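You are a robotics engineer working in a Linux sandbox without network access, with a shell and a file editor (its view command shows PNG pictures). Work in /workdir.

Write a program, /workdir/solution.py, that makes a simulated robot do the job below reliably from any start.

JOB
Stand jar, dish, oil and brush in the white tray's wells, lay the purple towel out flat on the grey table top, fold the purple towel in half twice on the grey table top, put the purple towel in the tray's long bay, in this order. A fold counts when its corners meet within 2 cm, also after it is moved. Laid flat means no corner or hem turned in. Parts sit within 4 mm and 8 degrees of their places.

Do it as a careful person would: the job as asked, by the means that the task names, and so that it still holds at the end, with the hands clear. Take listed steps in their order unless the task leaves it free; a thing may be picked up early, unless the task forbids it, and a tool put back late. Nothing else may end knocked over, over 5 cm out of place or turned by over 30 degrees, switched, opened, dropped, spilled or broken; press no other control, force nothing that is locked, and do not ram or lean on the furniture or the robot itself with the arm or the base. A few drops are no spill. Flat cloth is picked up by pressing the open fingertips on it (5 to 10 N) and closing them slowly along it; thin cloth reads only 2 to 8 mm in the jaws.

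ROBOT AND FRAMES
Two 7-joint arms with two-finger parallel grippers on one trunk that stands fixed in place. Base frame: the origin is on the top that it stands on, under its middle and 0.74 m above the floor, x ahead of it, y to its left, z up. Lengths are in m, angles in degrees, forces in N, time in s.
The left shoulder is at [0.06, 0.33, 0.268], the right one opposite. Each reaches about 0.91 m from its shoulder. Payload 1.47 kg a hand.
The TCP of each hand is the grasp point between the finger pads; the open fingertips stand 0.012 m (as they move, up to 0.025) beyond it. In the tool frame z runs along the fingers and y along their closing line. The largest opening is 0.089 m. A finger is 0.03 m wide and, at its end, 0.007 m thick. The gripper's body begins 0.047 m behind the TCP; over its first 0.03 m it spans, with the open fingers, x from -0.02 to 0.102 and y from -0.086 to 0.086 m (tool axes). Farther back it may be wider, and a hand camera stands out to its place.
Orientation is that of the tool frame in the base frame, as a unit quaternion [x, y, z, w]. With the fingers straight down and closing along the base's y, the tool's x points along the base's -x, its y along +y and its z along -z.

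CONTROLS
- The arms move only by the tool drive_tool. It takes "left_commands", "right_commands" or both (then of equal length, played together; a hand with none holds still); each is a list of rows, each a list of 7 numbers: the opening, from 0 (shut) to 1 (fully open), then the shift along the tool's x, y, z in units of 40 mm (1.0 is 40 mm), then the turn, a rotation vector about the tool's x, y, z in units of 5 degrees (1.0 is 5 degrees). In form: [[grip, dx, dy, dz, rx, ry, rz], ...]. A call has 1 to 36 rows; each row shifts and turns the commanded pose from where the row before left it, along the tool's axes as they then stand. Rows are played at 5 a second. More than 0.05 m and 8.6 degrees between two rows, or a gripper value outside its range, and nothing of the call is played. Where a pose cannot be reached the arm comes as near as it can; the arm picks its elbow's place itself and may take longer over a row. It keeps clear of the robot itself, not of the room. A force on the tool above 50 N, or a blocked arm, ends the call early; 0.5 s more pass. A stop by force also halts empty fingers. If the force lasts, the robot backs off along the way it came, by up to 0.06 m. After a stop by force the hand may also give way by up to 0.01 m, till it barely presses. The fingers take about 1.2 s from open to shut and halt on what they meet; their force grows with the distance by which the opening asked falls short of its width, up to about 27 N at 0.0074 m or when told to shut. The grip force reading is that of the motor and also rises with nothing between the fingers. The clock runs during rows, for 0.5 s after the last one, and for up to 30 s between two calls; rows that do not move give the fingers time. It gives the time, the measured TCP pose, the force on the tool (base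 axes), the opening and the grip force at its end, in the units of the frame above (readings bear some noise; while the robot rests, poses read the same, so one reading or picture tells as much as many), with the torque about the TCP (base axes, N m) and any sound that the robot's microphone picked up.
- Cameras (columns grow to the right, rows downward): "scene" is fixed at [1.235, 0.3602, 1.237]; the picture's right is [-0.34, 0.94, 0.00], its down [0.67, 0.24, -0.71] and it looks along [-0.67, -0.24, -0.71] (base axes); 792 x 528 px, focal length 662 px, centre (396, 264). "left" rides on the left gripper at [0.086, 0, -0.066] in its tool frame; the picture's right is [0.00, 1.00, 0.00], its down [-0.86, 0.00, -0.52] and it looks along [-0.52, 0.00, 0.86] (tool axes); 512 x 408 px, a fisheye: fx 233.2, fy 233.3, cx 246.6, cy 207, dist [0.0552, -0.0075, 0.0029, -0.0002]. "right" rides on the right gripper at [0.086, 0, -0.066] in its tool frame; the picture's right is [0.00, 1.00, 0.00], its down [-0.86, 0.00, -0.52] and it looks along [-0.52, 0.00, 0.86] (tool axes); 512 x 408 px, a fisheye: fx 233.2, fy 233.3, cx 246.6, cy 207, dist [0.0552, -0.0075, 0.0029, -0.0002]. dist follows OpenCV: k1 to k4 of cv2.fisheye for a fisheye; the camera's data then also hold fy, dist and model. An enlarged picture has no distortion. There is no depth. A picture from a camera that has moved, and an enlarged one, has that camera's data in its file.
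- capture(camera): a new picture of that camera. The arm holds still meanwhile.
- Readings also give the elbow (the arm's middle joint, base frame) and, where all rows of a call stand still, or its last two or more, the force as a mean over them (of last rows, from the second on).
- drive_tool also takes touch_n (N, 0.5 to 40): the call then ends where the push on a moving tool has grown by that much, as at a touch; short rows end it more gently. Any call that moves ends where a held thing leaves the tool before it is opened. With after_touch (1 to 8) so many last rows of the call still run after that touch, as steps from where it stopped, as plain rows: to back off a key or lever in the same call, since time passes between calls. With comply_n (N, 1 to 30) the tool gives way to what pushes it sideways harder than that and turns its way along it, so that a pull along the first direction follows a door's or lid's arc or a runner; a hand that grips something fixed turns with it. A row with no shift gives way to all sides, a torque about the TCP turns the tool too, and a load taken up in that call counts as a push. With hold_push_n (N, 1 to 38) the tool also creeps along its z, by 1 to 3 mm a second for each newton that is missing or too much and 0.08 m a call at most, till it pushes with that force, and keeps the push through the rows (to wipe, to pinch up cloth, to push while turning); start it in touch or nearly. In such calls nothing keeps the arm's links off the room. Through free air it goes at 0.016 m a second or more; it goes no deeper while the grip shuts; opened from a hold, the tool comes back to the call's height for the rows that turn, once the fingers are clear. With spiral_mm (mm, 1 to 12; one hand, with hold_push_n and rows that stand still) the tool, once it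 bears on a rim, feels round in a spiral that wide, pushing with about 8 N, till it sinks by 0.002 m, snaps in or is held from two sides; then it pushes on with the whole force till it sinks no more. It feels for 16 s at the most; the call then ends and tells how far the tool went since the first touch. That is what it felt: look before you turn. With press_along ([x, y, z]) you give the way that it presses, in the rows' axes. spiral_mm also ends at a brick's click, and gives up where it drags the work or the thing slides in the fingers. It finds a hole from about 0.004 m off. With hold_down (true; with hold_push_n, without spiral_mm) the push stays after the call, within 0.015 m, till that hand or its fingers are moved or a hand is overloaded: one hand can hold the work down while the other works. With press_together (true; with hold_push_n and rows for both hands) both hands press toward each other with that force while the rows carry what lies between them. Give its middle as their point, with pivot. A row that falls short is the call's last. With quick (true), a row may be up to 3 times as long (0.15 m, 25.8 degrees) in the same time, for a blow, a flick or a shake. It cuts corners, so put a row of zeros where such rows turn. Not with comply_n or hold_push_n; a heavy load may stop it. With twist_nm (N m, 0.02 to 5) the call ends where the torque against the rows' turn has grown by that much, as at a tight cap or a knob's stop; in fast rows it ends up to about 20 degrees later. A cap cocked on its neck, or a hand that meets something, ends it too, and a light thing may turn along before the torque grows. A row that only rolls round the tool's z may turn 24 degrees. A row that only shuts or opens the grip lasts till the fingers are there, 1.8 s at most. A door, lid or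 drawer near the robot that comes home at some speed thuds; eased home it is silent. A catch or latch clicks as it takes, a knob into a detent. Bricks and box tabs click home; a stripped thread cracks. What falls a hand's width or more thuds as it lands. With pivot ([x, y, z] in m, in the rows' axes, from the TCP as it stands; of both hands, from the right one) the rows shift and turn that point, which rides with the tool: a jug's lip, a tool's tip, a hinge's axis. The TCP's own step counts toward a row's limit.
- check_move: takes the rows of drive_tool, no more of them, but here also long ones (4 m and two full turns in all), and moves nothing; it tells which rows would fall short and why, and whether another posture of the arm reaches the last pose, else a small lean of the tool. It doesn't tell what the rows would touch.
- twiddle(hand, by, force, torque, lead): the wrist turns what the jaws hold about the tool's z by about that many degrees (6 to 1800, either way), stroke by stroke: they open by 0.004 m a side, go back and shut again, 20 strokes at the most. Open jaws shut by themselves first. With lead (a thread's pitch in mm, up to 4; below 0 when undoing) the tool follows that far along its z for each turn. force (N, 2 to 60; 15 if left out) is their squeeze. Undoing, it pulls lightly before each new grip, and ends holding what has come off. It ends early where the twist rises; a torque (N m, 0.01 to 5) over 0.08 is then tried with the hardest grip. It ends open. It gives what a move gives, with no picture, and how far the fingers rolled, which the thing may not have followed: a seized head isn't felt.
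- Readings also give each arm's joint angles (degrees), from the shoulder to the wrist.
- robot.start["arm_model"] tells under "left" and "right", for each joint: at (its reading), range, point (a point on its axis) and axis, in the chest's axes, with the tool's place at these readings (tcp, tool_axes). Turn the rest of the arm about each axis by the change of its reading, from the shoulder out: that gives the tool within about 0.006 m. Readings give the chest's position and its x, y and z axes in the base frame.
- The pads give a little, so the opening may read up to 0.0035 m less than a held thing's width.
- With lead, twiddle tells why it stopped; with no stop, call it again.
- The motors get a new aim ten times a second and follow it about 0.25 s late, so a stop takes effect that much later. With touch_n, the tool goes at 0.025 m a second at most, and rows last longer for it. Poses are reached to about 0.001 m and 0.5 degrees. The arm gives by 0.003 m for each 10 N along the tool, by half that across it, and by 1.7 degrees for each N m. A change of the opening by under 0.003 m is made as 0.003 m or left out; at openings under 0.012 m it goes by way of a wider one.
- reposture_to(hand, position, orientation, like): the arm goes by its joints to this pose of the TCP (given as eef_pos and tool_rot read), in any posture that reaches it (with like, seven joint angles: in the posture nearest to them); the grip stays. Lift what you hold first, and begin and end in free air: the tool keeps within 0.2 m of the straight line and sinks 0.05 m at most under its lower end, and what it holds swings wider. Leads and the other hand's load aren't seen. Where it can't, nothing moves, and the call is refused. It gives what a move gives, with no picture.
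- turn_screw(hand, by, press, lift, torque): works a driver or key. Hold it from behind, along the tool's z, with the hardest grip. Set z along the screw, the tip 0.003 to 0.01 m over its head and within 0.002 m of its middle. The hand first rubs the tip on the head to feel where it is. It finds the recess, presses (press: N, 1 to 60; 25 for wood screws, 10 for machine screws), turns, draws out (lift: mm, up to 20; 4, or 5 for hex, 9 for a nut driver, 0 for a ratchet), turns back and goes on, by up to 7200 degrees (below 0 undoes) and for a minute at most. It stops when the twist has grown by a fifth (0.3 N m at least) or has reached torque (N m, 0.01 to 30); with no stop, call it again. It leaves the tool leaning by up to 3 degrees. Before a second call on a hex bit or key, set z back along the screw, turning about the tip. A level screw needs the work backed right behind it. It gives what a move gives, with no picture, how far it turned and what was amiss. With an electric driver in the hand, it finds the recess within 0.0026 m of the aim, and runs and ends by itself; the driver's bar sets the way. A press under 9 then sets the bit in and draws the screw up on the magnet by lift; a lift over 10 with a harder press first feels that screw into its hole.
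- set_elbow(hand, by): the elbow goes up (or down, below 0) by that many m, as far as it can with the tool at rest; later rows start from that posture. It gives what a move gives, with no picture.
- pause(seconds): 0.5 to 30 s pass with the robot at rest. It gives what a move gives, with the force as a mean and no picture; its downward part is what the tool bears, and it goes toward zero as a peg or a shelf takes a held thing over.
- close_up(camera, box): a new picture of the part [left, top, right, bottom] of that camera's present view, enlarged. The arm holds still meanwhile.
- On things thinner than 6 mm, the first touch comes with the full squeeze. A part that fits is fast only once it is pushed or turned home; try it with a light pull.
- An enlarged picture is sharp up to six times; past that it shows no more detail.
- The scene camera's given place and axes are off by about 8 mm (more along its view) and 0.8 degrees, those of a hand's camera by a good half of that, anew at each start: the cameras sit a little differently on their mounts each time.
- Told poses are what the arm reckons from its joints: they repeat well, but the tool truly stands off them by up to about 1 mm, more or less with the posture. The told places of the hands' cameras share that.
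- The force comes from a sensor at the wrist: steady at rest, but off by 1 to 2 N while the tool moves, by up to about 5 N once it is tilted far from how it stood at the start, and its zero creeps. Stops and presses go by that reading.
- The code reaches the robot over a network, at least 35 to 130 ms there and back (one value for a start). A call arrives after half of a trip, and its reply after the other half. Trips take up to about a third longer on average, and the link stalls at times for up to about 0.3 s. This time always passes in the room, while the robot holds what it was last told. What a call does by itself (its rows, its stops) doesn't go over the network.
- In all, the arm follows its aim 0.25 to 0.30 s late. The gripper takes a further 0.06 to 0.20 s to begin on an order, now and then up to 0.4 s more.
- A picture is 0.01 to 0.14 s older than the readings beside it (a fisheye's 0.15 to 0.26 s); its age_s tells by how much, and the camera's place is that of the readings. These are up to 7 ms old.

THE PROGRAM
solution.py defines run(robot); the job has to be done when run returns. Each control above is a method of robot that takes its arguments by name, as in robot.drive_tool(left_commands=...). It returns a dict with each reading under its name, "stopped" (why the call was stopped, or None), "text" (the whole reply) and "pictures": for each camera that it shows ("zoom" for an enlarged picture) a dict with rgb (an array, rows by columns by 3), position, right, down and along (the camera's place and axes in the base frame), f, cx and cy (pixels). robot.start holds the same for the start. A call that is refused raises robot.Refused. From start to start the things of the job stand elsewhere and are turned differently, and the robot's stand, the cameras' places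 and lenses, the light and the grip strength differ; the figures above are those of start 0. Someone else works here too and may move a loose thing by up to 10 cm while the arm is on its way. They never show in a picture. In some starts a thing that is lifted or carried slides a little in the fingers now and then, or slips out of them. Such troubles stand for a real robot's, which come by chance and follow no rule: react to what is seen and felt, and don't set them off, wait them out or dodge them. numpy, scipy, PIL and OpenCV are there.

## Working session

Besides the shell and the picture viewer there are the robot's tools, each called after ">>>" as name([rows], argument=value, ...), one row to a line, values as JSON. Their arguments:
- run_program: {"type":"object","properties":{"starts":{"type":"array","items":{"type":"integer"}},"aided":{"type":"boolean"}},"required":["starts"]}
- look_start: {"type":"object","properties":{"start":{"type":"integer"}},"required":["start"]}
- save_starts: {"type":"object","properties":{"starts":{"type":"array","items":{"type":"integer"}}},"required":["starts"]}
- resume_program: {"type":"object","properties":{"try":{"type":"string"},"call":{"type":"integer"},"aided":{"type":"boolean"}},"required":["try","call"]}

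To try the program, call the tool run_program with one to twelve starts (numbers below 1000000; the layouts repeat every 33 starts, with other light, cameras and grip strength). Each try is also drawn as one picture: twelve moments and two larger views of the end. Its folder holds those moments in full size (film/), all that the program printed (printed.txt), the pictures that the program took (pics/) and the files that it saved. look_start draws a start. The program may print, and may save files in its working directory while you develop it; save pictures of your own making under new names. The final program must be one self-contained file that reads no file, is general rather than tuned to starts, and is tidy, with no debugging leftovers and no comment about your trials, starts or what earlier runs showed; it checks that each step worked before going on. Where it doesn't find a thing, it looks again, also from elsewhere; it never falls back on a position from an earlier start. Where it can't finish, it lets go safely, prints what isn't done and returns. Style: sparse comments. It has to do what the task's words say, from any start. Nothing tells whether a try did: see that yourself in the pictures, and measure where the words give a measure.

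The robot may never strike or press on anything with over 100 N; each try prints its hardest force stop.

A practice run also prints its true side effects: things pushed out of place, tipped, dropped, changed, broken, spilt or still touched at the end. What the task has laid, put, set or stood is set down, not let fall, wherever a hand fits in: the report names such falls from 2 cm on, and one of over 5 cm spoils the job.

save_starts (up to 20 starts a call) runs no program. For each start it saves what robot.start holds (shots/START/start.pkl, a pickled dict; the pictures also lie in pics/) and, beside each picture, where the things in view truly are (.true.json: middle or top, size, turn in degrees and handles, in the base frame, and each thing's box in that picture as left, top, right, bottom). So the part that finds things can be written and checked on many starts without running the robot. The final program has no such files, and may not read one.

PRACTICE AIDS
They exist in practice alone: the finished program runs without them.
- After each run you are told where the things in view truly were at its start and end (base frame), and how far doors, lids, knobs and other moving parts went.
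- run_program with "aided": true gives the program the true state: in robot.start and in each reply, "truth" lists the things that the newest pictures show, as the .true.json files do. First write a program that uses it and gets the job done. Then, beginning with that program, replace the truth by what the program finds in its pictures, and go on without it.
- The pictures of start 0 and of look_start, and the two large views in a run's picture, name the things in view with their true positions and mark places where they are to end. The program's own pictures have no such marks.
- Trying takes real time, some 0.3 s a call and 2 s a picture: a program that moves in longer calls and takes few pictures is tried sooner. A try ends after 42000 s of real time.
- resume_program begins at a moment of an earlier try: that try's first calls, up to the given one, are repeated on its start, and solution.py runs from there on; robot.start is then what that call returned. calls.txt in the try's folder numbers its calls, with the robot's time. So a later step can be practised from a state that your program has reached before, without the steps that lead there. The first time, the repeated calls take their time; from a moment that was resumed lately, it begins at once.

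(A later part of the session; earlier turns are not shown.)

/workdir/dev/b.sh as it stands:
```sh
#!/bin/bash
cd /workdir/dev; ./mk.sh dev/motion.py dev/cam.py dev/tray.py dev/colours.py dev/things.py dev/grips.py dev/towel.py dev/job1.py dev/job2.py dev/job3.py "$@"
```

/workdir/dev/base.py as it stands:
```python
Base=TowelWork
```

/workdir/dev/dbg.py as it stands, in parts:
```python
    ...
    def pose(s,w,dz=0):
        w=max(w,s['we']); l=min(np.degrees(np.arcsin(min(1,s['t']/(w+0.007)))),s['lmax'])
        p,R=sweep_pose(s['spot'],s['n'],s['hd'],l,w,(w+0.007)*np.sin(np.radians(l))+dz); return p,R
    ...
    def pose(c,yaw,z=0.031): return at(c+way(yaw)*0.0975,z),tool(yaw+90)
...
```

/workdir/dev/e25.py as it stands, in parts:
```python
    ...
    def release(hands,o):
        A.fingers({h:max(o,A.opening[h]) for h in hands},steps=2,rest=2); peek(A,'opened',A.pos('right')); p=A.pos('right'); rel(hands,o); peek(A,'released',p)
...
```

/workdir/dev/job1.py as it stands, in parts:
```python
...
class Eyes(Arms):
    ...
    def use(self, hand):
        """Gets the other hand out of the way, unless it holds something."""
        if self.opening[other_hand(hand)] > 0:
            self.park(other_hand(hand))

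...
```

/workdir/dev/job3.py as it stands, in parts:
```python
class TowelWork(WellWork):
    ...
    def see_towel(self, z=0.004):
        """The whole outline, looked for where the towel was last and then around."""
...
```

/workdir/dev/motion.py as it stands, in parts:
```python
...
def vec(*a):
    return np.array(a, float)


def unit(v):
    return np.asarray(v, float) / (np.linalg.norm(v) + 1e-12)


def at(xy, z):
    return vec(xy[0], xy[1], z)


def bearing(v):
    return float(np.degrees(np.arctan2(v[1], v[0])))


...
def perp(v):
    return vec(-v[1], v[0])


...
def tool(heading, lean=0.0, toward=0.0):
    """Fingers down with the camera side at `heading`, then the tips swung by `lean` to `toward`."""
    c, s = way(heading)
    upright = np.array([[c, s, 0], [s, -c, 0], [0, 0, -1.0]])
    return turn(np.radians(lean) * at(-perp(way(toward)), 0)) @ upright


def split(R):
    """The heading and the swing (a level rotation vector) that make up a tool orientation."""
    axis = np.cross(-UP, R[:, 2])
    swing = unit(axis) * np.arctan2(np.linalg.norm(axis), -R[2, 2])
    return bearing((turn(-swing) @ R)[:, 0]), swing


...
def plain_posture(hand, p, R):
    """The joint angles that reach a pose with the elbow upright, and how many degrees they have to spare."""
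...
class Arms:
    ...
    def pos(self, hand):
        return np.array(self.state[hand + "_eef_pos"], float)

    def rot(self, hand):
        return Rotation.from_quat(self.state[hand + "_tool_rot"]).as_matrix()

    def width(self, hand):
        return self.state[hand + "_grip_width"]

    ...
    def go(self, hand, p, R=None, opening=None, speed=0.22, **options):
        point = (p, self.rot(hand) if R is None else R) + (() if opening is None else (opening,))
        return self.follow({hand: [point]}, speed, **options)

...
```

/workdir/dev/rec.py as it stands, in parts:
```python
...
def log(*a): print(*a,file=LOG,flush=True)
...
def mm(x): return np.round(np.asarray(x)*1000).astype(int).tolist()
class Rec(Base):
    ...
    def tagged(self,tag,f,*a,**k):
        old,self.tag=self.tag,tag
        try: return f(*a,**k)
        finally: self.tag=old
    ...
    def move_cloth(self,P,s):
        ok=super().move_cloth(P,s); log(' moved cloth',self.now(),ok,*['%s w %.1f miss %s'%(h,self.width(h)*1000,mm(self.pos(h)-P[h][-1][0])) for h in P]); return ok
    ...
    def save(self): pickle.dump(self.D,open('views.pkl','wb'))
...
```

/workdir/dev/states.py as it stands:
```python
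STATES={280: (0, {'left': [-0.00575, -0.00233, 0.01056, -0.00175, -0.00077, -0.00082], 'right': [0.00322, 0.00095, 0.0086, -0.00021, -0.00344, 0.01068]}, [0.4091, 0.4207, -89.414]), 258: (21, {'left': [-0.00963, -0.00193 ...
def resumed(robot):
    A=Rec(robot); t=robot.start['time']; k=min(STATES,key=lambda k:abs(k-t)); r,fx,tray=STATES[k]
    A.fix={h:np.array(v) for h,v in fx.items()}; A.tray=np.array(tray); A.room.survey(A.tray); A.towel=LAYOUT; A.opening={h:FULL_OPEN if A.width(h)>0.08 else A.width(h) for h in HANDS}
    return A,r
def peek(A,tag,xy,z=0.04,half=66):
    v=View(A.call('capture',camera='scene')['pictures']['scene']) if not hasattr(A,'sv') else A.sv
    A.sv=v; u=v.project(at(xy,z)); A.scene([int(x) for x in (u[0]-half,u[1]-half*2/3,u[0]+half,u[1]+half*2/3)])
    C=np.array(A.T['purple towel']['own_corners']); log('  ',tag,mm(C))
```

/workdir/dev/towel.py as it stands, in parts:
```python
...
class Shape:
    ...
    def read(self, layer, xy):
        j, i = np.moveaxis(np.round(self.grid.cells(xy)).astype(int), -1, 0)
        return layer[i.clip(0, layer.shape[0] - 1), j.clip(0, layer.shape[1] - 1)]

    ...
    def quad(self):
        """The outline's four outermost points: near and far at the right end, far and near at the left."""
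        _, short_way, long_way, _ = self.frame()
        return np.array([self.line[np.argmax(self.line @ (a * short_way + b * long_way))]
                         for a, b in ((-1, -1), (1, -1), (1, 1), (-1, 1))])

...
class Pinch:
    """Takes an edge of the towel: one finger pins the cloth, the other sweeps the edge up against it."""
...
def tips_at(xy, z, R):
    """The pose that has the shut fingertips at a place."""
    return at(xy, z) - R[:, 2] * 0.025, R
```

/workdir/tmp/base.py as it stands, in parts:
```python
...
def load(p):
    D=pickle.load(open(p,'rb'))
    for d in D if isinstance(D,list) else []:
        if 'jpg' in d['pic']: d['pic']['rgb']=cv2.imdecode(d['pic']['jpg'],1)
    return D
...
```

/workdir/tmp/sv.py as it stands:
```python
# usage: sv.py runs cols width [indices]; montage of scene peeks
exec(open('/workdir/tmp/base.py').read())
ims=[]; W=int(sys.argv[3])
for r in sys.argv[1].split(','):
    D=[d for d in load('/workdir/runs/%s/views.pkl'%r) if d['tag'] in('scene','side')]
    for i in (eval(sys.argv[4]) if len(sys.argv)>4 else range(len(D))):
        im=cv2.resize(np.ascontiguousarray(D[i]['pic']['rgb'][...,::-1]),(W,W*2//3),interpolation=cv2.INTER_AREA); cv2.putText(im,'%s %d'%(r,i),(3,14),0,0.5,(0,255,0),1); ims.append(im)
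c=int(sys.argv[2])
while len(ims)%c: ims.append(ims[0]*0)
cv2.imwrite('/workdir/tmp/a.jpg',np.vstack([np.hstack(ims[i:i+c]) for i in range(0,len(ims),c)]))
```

View /workdir/tmp/a.jpg

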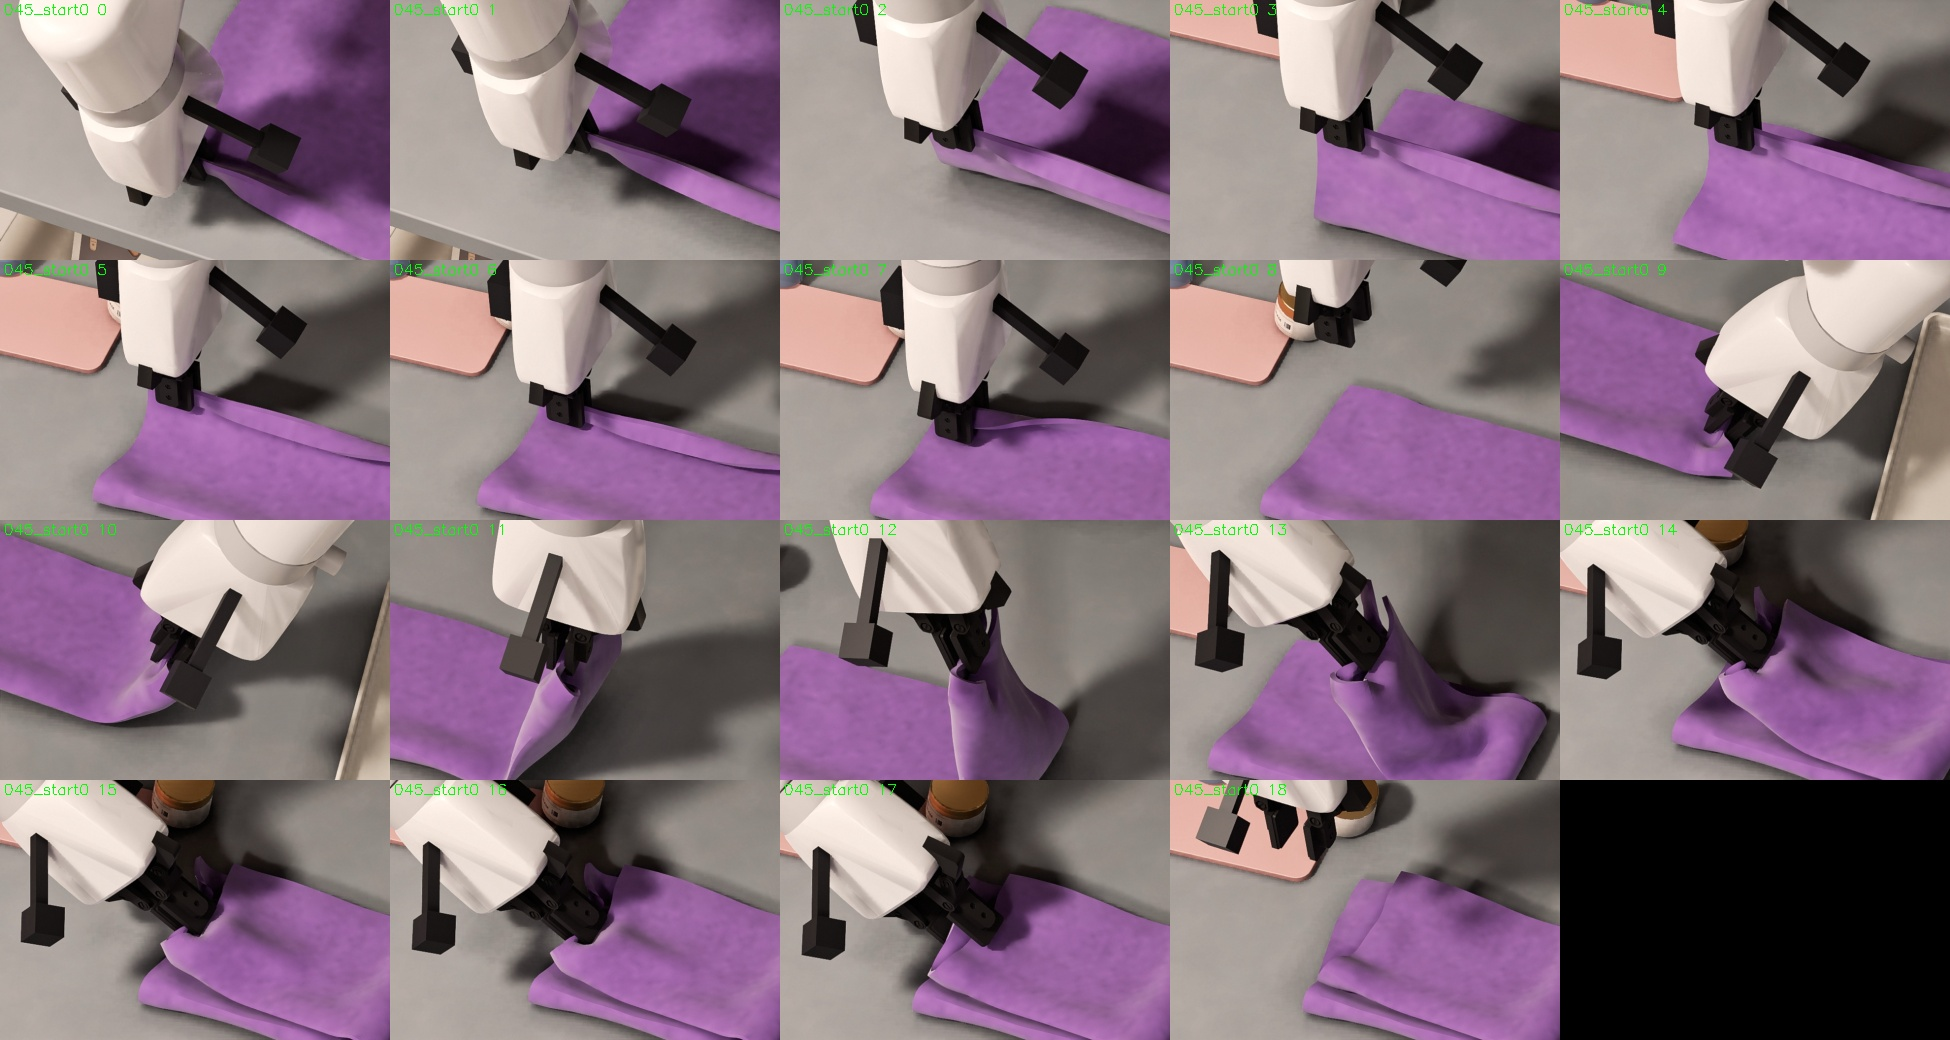

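```bash
cd /workdir; python3 - <<'E'
exec(open('/workdir/tmp/base.py').read())
for x,y in ((0.31,0.205),(0.31,0.185),(0.33,0.185),(0.30,0.185),(0.28,0.185)):
  for hd in (-90,90):
    P=Pinch(vec(x,y),vec(1,0),hd)
    print(x,y,hd,[(np.round(j).astype(int).tolist(),round(s)) for j,s in (plain_posture('left',*P.pose(w,z)) for w,z in ((0,0),(P.opening,0),(P.opening,0.1)))])
E
grep -n "Sigmoid\|gather" -r dev/e*.py dev/dbg.py | head; sed -n 1,40p dev/e15.py
```

```text
0.31 0.205 -90 [([13, -5, 0, 166, -43, 5, -25], -552), ([26, -9, 0, 170, -7, 15, -57], 3), ([27, -32, 0, 165, -3, 43, -61], 12)]
0.31 0.205 90 [([13, -5, 0, 166, -43, 5, 155], -552), ([26, -9, 0, 170, -7, 15, 123], 3), ([27, -32, 0, 165, -3, 43, 119], 12)]
0.31 0.185 -90 [([20, -5, 0, 167, -56, 6, -13], -131), ([30, -7, 0, 168, -8, 16, -53], 4), ([31, -30, 0, 164, -3, 43, -57], 13)]
0.31 0.185 90 [([20, -5, 0, 167, -56, 6, 167], -131), ([30, -7, 0, 168, -8, 16, 127], 4), ([31, -30, 0, 164, -3, 43, 123], 13)]
0.33 0.185 -90 [([18, -2, 0, 163, -52, 6, -18], -190), ([28, -4, 0, 165, -7, 16, -56], 4), ([29, -25, 0, 160, -3, 41, -59], 17)]
0.33 0.185 90 [([18, -2, 0, 163, -52, 6, 162], -190), ([28, -4, 0, 165, -7, 16, 124], 4), ([29, -25, 0, 160, -3, 41, 121], 17)]
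0.3 0.185 -90 [([20, -6, 0, 168, -57, 6, -11], -94), ([30, -9, 0, 169, -8, 16, -52], 4), ([32, -32, 0, 165, -3, 43, -56], 12)]
0.3 0.185 90 [([20, -6, 0, 168, -57, 6, 169], -94), ([30, -9, 0, 169, -8, 16, 128], 4), ([32, -32, 0, 165, -3, 43, 124], 12)]
0.28 0.185 -90 [([23, -10, 0, 172, -59, 7, -8], -26), ([33, -12, 0, 173, -8, 16, -49], 4), ([34, -37, 0, 168, -3, 45, -53], 9)]
0.28 0.185 90 [([23, -10, 0, 172, -59, 7, 172], -26), ([33, -12, 0, 173, -8, 16, 131], 4), ([34, -37, 0, 168, -3, 45, 127], 9)]
dev/e18.py:7:        gather(A,h,c,hd)
dev/dbg.py:194:def gather(A,h,c,hd,w=0.08,push=9,t=0.014):
dev/dbg.py:253:    gather(A,h,p,hd,w,push,tt)
def run(robot):
    A=Arms(robot); h='right'
    n=unit(vec(-0.055,1)); e=-perp(n); b=vec(0.31,0.008)
    R=tool(bearing(e),20,bearing(-n))
    p=b+e*0.035
    A.follow({h:[tipat(p-n*0.06,0.06,R)+(0.0,),tipat(p-n*0.055,0.024,R),tipat(p-n*0.01,0.020,R)]},0.06); st(A,'stroke',h)
    gaps(zoomto(A,vec(0.37,-0.05,0.0),0.2))
    A.go(h,A.pos(h)+UP*0.09)
    gaps(zoomto(A,vec(0.37,-0.05,0.0),0.2))
    p=b+e*0.075
    A.follow({h:[tipat(p-n*0.07,0.06,R)+(0.0,),tipat(p-n*0.07,0.022,R),tipat(p-n*0.01,0.020,R)]},0.06); st(A,'stroke',h)
    A.go(h,A.pos(h)+UP*0.09)
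    gaps(zoomto(A,vec(0.37,-0.05,0.0),0.2))
    p=b+e*0.045
    A.follow({h:[tipat(p-n*0.04,0.06,R)+(0.0,),tipat(p-n*0.04,0.022,R)]},0.1)
    A.go(h,A.pos(h)-UP*0.02,touch_n=5); st(A,'press',h)
    A.go(h,A.pos(h)+UP*0.09)
    gaps(zoomto(A,vec(0.37,-0.05,0.0),0.2))
    topview(A,h,(0.38,-0.03),0.1,90)
```

```bash
cd /workdir; grep -l "stroke" runs/*/printed.txt; for f in $(grep -l "stroke" runs/*/printed.txt); do cut -c1-220 $f | head -30; done; cat dev/e13.py dev/e14.py | cut -c1-220; for r in $(ls runs | sed -n 20,30p); do echo "== $r"; grep -i "gap" runs/$r/printed.txt | cut -c1-200 | head -8; done
```

```text
runs/017_start0/printed.txt
stroke t 180.2 None ('right', [0.3452, 0.0085, 0.0434], 'F', [0.2, -0.2, 0.3], 'w', 0.0, 'j', [8.3, 35.2, 51.8, 116.1, -42.1, 67.3, 81.9])
 TOWEL [0.37, -0.07, 0.013] own [[0.306, 0.03, 0.008], [0.313, 0.034, 0.003], [0.317, 0.027, 0.03], [0.317, 0.04, 0.018]] top 0.039 open 0.27
  gaps mm {'10': [7, 4, -5], '20': [11, -3, 22], '21': [4, -7, 27], '30': [11, 10, 10], '31': [4, 6, 15], '32': [0, 13, -12]}
 TOWEL [0.37, -0.07, 0.013] own [[0.306, 0.03, 0.007], [0.313, 0.034, 0.003], [0.316, 0.025, 0.033], [0.317, 0.04, 0.019]] top 0.04 open 0.27
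  gaps mm {'10': [7, 4, -4], '20': [10, -5, 26], '21': [3, -9, 30], '30': [11, 10, 12], '31': [4, 6, 16], '32': [1, 15, -14]}
stroke t 185.7 None ('right', [0.3852, 0.0108, 0.0432], 'F', [0.2, 0.4, 0.7], 'w', 0.0, 'j', [8.3, 38.5, 49.8, 110.1, -43.8, 69.2, 77.9])
 TOWEL [0.372, -0.049, 0.013] own [[0.302, 0.045, 0.007], [0.308, 0.05, 0.003], [0.31, 0.042, 0.033], [0.312, 0.056, 0.019]] top 0.036 open 0.26
  gaps mm {'10': [6, 5, -4], '20': [8, -3, 26], '21': [2, -8, 30], '30': [10, 11, 12], '31': [4, 6, 16], '32': [2, 14, -14]}
press t 190.3 stopped in row 1 (right hand): the force on the tool changed ('right', [0.3567, -0.02, 0.0381], 'F', [0.4, 0.1, 3.4], 'w', 0.0, 'j', [3.5, 33.0, 52.1, 120.2, -42.7, 64.3, 79.2])
 TOWEL [0.372, -0.049, 0.013] own [[0.302, 0.046, 0.007], [0.308, 0.051, 0.003], [0.31, 0.041, 0.034], [0.312, 0.056, 0.018]] top 0.036 open 0.26
  gaps mm {'10': [6, 5, -4], '20': [8, -5, 27], '21': [2, -10, 31], '30': [10, 10, 11], '31': [4, 5, 15], '32': [2, 15, -16]}
TOP [0.372, -0.049, 0.013] own [[0.302, 0.046, 0.007], [0.308, 0.051, 0.003], [0.31, 0.041, 0.034], [0.312, 0.056, 0.018]] top 0.036 open 0.26
def tipat(p,z,R): return at(p,z)-R[:,2]*0.025,R
def run(robot):
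    A=Arms(robot)
    o=robot.capture(camera='left'); t=truth(o,'purple towel')
    C=np.array(t['own_corners'])[:,:2]
    e=unit(C[3]-C[0]); n=perp(e); n=n if n[0]<0 else -n
    hd={'left':bearing(-e),'right':bearing(e)}
    E={'left':e,'right':-e}; far={'left':C[0],'right':C[3]}; near={'left':C[1],'right':C[2]}
    s=0.024; D=0.030
    A.settle('right',at(far['right'],0.15),tool(hd['right']));A.settle('left',at(far['left'],0.15),tool(hd['left']))
    sweep(A,{h:dict(spot=far[h]+s*E[h]+n*D,n=n,hd=hd[h],w=0.05,we=0.008,l0=3,l1=l1,z=0.003,pin=1) for h,l1 in (('left',10),('right',20))})
    for h in HANDS: jaws(A,h)
    back=bearing(-n)
    p0={h:far[h]+s*E[h]+n*(D-0.004) for h in HANDS}; p1={h:near[h]+s*E[h]-n*(D-0.004) for h in HANDS}
    prof=[(0.05,0.035,-10,0.001),(0.22,0.075,0,0.002),(0.5,0.105,5,0.003),(0.75,0.075,10,0.003),(0.93,0.035,15,0.003),(1,0.014,15,0.002)]
    def path(h,prof): return [tipat(p0[h]+(p1[h]-p0[h])*f-E[h]*sx,z,tool(hd[h],l,back)) for f,z,l,sx in prof]
    A.follow({h:path(h,prof[:4]) for h in HANDS},0.1); st(A,'mid',*HANDS)
    for h in HANDS: robot.close_up(camera=h,box=[146,160,346,360])
    zoomto(A,vec(0.45,-0.2,0.0),0.45)
    A.follow({h:path(h,prof[4:]) for h in HANDS},0.1); st(A,'end',*HANDS)
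    gaps(zoomto(A,vec(0.40,-0.2,0.0),0.45))
    A.fingers({h:0.022 for h in HANDS},steps=2,rest=2)
    A.follow({h:[(A.pos(h)-A.rot(h)[:,2]*0.04,A.rot(h)),(A.pos(h)-A.rot(h)[:,2]*0.04+UP*0.08,tool(hd[h]))] for h in HANDS},0.1)
    gaps(zoomto(A,vec(0.40,-0.2,0.0),0.4))
    print(C)
def run(robot):
    A=Arms(robot)
    o=robot.capture(camera='left'); t=truth(o,'purple towel')
    t=fold1(A,own(t))
    t=fold2(A,own(t))
== 022_start0
== 023_start0
== 024_start0
== 025_start0
== 026_start0
== 027_start0
== 028_start0
== 029_start0
== 029_start1
== 029_start2
== 029_start3
```

```bash
cd /workdir; python3 - <<'E'
exec(open('/workdir/tmp/base.py').read())
s=open('dev/states.py').read(); exec(s.split('\n')[0])
for r,n in ((0,164),(21,164),(16,164),(27,141)):
    d=[d for d in load('runs/044_start%d/views.pkl'%r) if d['n']==n][0]; STATES[round(d['state']['time'],1)]=[v for v in STATES.values() if v[0]==r][0]
open('dev/states.py','w').write('STATES=%r\n'%STATES+s.split('\n',1)[1])
E
cat > dev/e26.py <<'E'
LIFT=0.14
class P2(Pinch):
    def pose(self,opening,height=0.001): return super().pose(opening,height+V['base'])
def gaps(A):
    C=np.array(A.T['purple towel']['own_corners']); print('gaps 1-0',mm(C[1]-C[0]),'0-3',mm(C[0]-C[3]),'2-3',mm(C[2]-C[3]),'spread',mm(np.linalg.norm(C[:,None,:2]-C[None,:,:2],axis=-1).max()))
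def fold2(A,shape):
    near_right, far_right, far_left, near_left = shape.quad()
    inward = unit(near_right + far_right - near_left - far_left); heading = bearing(perp(inward))
    Pinch.SIZES[2]=V['size']
    pinch = P2(near_left + unit(far_left - near_left) * V['along'], inward, heading, 2)
    A.use("right"); A.pinch({"right": pinch},V.get('push',8)); peek(A,'pinched',A.pos('right')); print('w',mm(A.width('right')))
    a, b = pinch.held, near_right + unit(far_right - near_right) * V['along'] - inward * V['short']
    L=V['lean']
    sweep = [(0.04, 0.045, -20), (0.22, 0.115, 0), (0.5, 0.16, L*0.4), (0.75, 0.112, L*0.8), (0.93, 0.055, L), (1, 0.034, L), (1, 0.022, L)]
    path = [tips_at(a + (b - a) * f, z, tool(heading, lean, bearing(-inward))) for f, z, lean in sweep]
    A.move_cloth({"right": path[:3]}, 0.1); peek(A,'top',A.pos('right'),0.15); gaps(A)
    A.move_cloth({"right": path[3:]}, 0.1); peek(A,'down',A.pos('right')); print('w',mm(A.width('right')))
    R = A.rot("right"); upper = R[:, 1] * np.sign(R[:2, 1]@-inward); o=V.get('open',0.024)
    A.go("right", A.pos("right") + upper * (o - A.width("right")) / 2, R, o, speed=0.03); p=A.pos('right')
    A.release(["right"], o); peek(A,'released',p); gaps(A)
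    A.tagged('side',A.look,'right',b+vec(0.0,0.04),0.12,0,at(b+vec(0,0.05),0.02),110)
def run(robot):
    A,r=resumed(robot)
    try:
        A.towel=vec(0.38,0.02); s=A.see_towel(0.008); print(V); fold2(A,s)
    except Exception:
        log(traceback.format_exc()); print('EXC',traceback.format_exc()[-100:])
    finally: A.save()
E
cat > dev/v.sh <<'E'
#!/bin/bash
cd /workdir; echo "V=dict($2)" > dev/v.py; dev/b.sh dev/base.py dev/rec.py dev/states.py dev/v.py dev/$1.py
E
chmod +x dev/v.sh; dev/v.sh e26 "size=(0.044,0.040,0.012,0,0),base=0.006,along=0.05,short=0.04,lean=50"
```

```text
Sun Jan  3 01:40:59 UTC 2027
```

>>> resume_program(try="044_start16", call=164, aided=true)

```text
start 16: the program ran to its end; ended at 359 s after 25 calls; force stops 0; side effects: none; picture: runs/046_start16/film.png
truly, at the start (base frame, m): manicure tray middle [0.358, 0.274, 0.009], turned -3.0 degrees; hand cream jar middle [0.298, -0.252, 0.025], turned 14.0 degrees; dappen dish middle [0.228, -0.389, 0.02], turned 1.0 degrees; cuticle oil bottle middle [0.245, -0.446, 0.044], turned -143.0 degrees; dust brush middle [0.224, -0.29, 0.044], turned 95.0 degrees; purple towel middle [0.458, -0.433, 0.022], its own corners [[0.394, -0.344, 0.027], [0.59, -0.423, 0.004], [0.436, -0.544, 0.003], [0.47, -0.358, 0.007]], 27% lying open; grey table top top [0.225, -0.05, 0.0], turned 90.0 degrees; tray's long bay top [0.355, 0.238, 0.004], turned -3.0 degrees; care board middle [0.276, -0.356, 0.003], turned 97.0 degrees
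truly, at the end (base frame, m): manicure tray middle [0.411, 0.42, 0.009], turned -90.0 degrees; hand cream jar middle [0.298, -0.252, 0.025], turned 14.0 degrees; dappen dish middle [0.228, -0.389, 0.02], turned 1.0 degrees; cuticle oil bottle middle [0.245, -0.446, 0.044], turned -143.0 degrees; dust brush middle [0.224, -0.29, 0.044], turned 95.0 degrees; purple towel middle [0.372, -0.093, 0.013], its own corners [[0.31, -0.187, 0.021], [0.309, -0.196, 0.016], [0.306, -0.191, 0.006], [0.322, -0.191, 0.003]], 26% lying open; grey table top top [0.225, -0.05, 0.0], turned 90.0 degrees; tray's long bay top [0.375, 0.42, 0.004], turned -90.0 degrees; care board middle [0.276, -0.356, 0.003], turned 97.0 degrees
{'size': (0.044, 0.04, 0.012, 0, 0), 'base': 0.006, 'along': 0.05, 'short': 0.04, 'lean': 50}
w 8
gaps 1-0 [3, 3, 16] 0-3 [-8, 223, 139] 2-3 [-15, 0, 8] spread 226
w 7
gaps 1-0 [-1, -9, -5] 0-3 [-12, 4, 18] 2-3 [-16, 0, 3] spread 16
```

```bash
cd /workdir; dev/v.sh e26 "size=(0.036,0.054,0.012,0.008,30),base=0,along=0.035,short=0.028,lean=50"
```

```text
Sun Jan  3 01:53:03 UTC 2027
```

>>> resume_program(try="044_start16", call=164, aided=true)

```text
start 16: the program ran to its end; ended at 360 s after 25 calls; force stops 0; side effects: none; picture: runs/047_start16/film.png
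truly, at the start (base frame, m): manicure tray middle [0.358, 0.274, 0.009], turned -3.0 degrees; hand cream jar middle [0.298, -0.252, 0.025], turned 14.0 degrees; dappen dish middle [0.228, -0.389, 0.02], turned 1.0 degrees; cuticle oil bottle middle [0.245, -0.446, 0.044], turned -143.0 degrees; dust brush middle [0.224, -0.29, 0.044], turned 95.0 degrees; purple towel middle [0.458, -0.433, 0.022], its own corners [[0.394, -0.344, 0.027], [0.59, -0.423, 0.004], [0.436, -0.544, 0.003], [0.47, -0.358, 0.007]], 27% lying open; grey table top top [0.225, -0.05, 0.0], turned 90.0 degrees; tray's long bay top [0.355, 0.238, 0.004], turned -3.0 degrees; care board middle [0.276, -0.356, 0.003], turned 97.0 degrees
truly, at the end (base frame, m): manicure tray middle [0.411, 0.42, 0.009], turned -90.0 degrees; hand cream jar middle [0.298, -0.252, 0.025], turned 14.0 degrees; dappen dish middle [0.228, -0.389, 0.02], turned 1.0 degrees; cuticle oil bottle middle [0.245, -0.446, 0.044], turned -143.0 degrees; dust brush middle [0.224, -0.29, 0.044], turned 95.0 degrees; purple towel middle [0.372, -0.098, 0.013], its own corners [[0.309, -0.198, 0.026], [0.308, -0.209, 0.018], [0.306, -0.191, 0.007], [0.321, -0.191, 0.003]], 26% lying open; grey table top top [0.225, -0.05, 0.0], turned 90.0 degrees; tray's long bay top [0.375, 0.42, 0.004], turned -90.0 degrees; care board middle [0.276, -0.356, 0.003], turned 97.0 degrees
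{'size': (0.036, 0.054, 0.012, 0.008, 30), 'base': 0, 'along': 0.035, 'short': 0.028, 'lean': 50}
w 10
gaps 1-0 [3, -3, 11] 0-3 [-8, 215, 147] 2-3 [-15, 0, 8] spread 215
w 9
gaps 1-0 [-1, -11, -8] 0-3 [-12, -7, 23] 2-3 [-15, 0, 4] spread 22
```

```bash
cd /workdir; dev/v.sh e26 "size=(0.022,0.040,0.008,0.008,35),base=0,along=0.05,short=0.018,lean=50"
```

```text
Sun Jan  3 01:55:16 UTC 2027
```

>>> resume_program(try="044_start16", call=164, aided=true)

```text
start 16: the program ran to its end; ended at 361 s after 25 calls; force stops 0; side effects: none; picture: runs/048_start16/film.png
truly, at the start (base frame, m): manicure tray middle [0.358, 0.274, 0.009], turned -3.0 degrees; hand cream jar middle [0.298, -0.252, 0.025], turned 14.0 degrees; dappen dish middle [0.228, -0.389, 0.02], turned 1.0 degrees; cuticle oil bottle middle [0.245, -0.446, 0.044], turned -143.0 degrees; dust brush middle [0.224, -0.29, 0.044], turned 95.0 degrees; purple towel middle [0.458, -0.433, 0.022], its own corners [[0.394, -0.344, 0.027], [0.59, -0.423, 0.004], [0.436, -0.544, 0.003], [0.47, -0.358, 0.007]], 27% lying open; grey table top top [0.225, -0.05, 0.0], turned 90.0 degrees; tray's long bay top [0.355, 0.238, 0.004], turned -3.0 degrees; care board middle [0.276, -0.356, 0.003], turned 97.0 degrees
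truly, at the end (base frame, m): manicure tray middle [0.411, 0.42, 0.009], turned -90.0 degrees; hand cream jar middle [0.298, -0.252, 0.025], turned 14.0 degrees; dappen dish middle [0.228, -0.389, 0.02], turned 1.0 degrees; cuticle oil bottle middle [0.245, -0.446, 0.044], turned -143.0 degrees; purple towel middle [0.361, -0.078, 0.013], its own corners [[0.234, -0.054, 0.003], [0.312, -0.197, 0.015], [0.308, -0.193, 0.006], [0.323, -0.192, 0.003]], 32% lying open; grey table top top [0.225, -0.05, 0.0], turned 90.0 degrees; tray's long bay top [0.375, 0.42, 0.004], turned -90.0 degrees; care board middle [0.276, -0.356, 0.003], turned 97.0 degrees
{'size': (0.022, 0.04, 0.008, 0.008, 35), 'base': 0, 'along': 0.05, 'short': 0.018, 'lean': 50}
w 7
gaps 1-0 [35, -47, 166] 0-3 [-49, 240, 0] 2-3 [-15, -1, 8] spread 245
w 3
gaps 1-0 [78, -143, 12] 0-3 [-89, 138, 0] 2-3 [-15, -1, 3] spread 164
```

```bash
cd /workdir; python3 tmp/sv.py 046_start16,047_start16,048_start16 5 390; grep -h "^   " runs/04[678]_start16/log.txt
```

```text
   pinched [[316, 203, 5], [321, 208, 15], [307, -192, 11], [322, -192, 3]]
   top [[314, 31, 142], [317, 34, 158], [307, -192, 11], [322, -192, 3]]
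   down [[318, -133, 32], [323, -143, 47], [307, -193, 11], [322, -193, 3]]
   released [[310, -187, 21], [309, -196, 16], [306, -191, 6], [322, -191, 3]]
   pinched [[315, 200, 2], [315, 209, 10], [306, -190, 11], [321, -190, 3]]
   top [[313, 25, 150], [316, 22, 161], [306, -190, 11], [321, -190, 3]]
   down [[316, -151, 28], [320, -162, 38], [306, -191, 10], [321, -191, 3]]
   released [[309, -198, 26], [308, -209, 18], [306, -191, 7], [321, -191, 3]]
   pinched [[316, 216, 3], [314, 216, 11], [308, -193, 11], [323, -192, 3]]
   top [[274, 48, 3], [309, 1, 169], [308, -193, 11], [323, -192, 3]]
   down [[234, -54, 3], [309, -193, 31], [308, -193, 10], [323, -192, 3]]
   released [[234, -54, 3], [312, -197, 15], [308, -193, 6], [323, -192, 3]]
```

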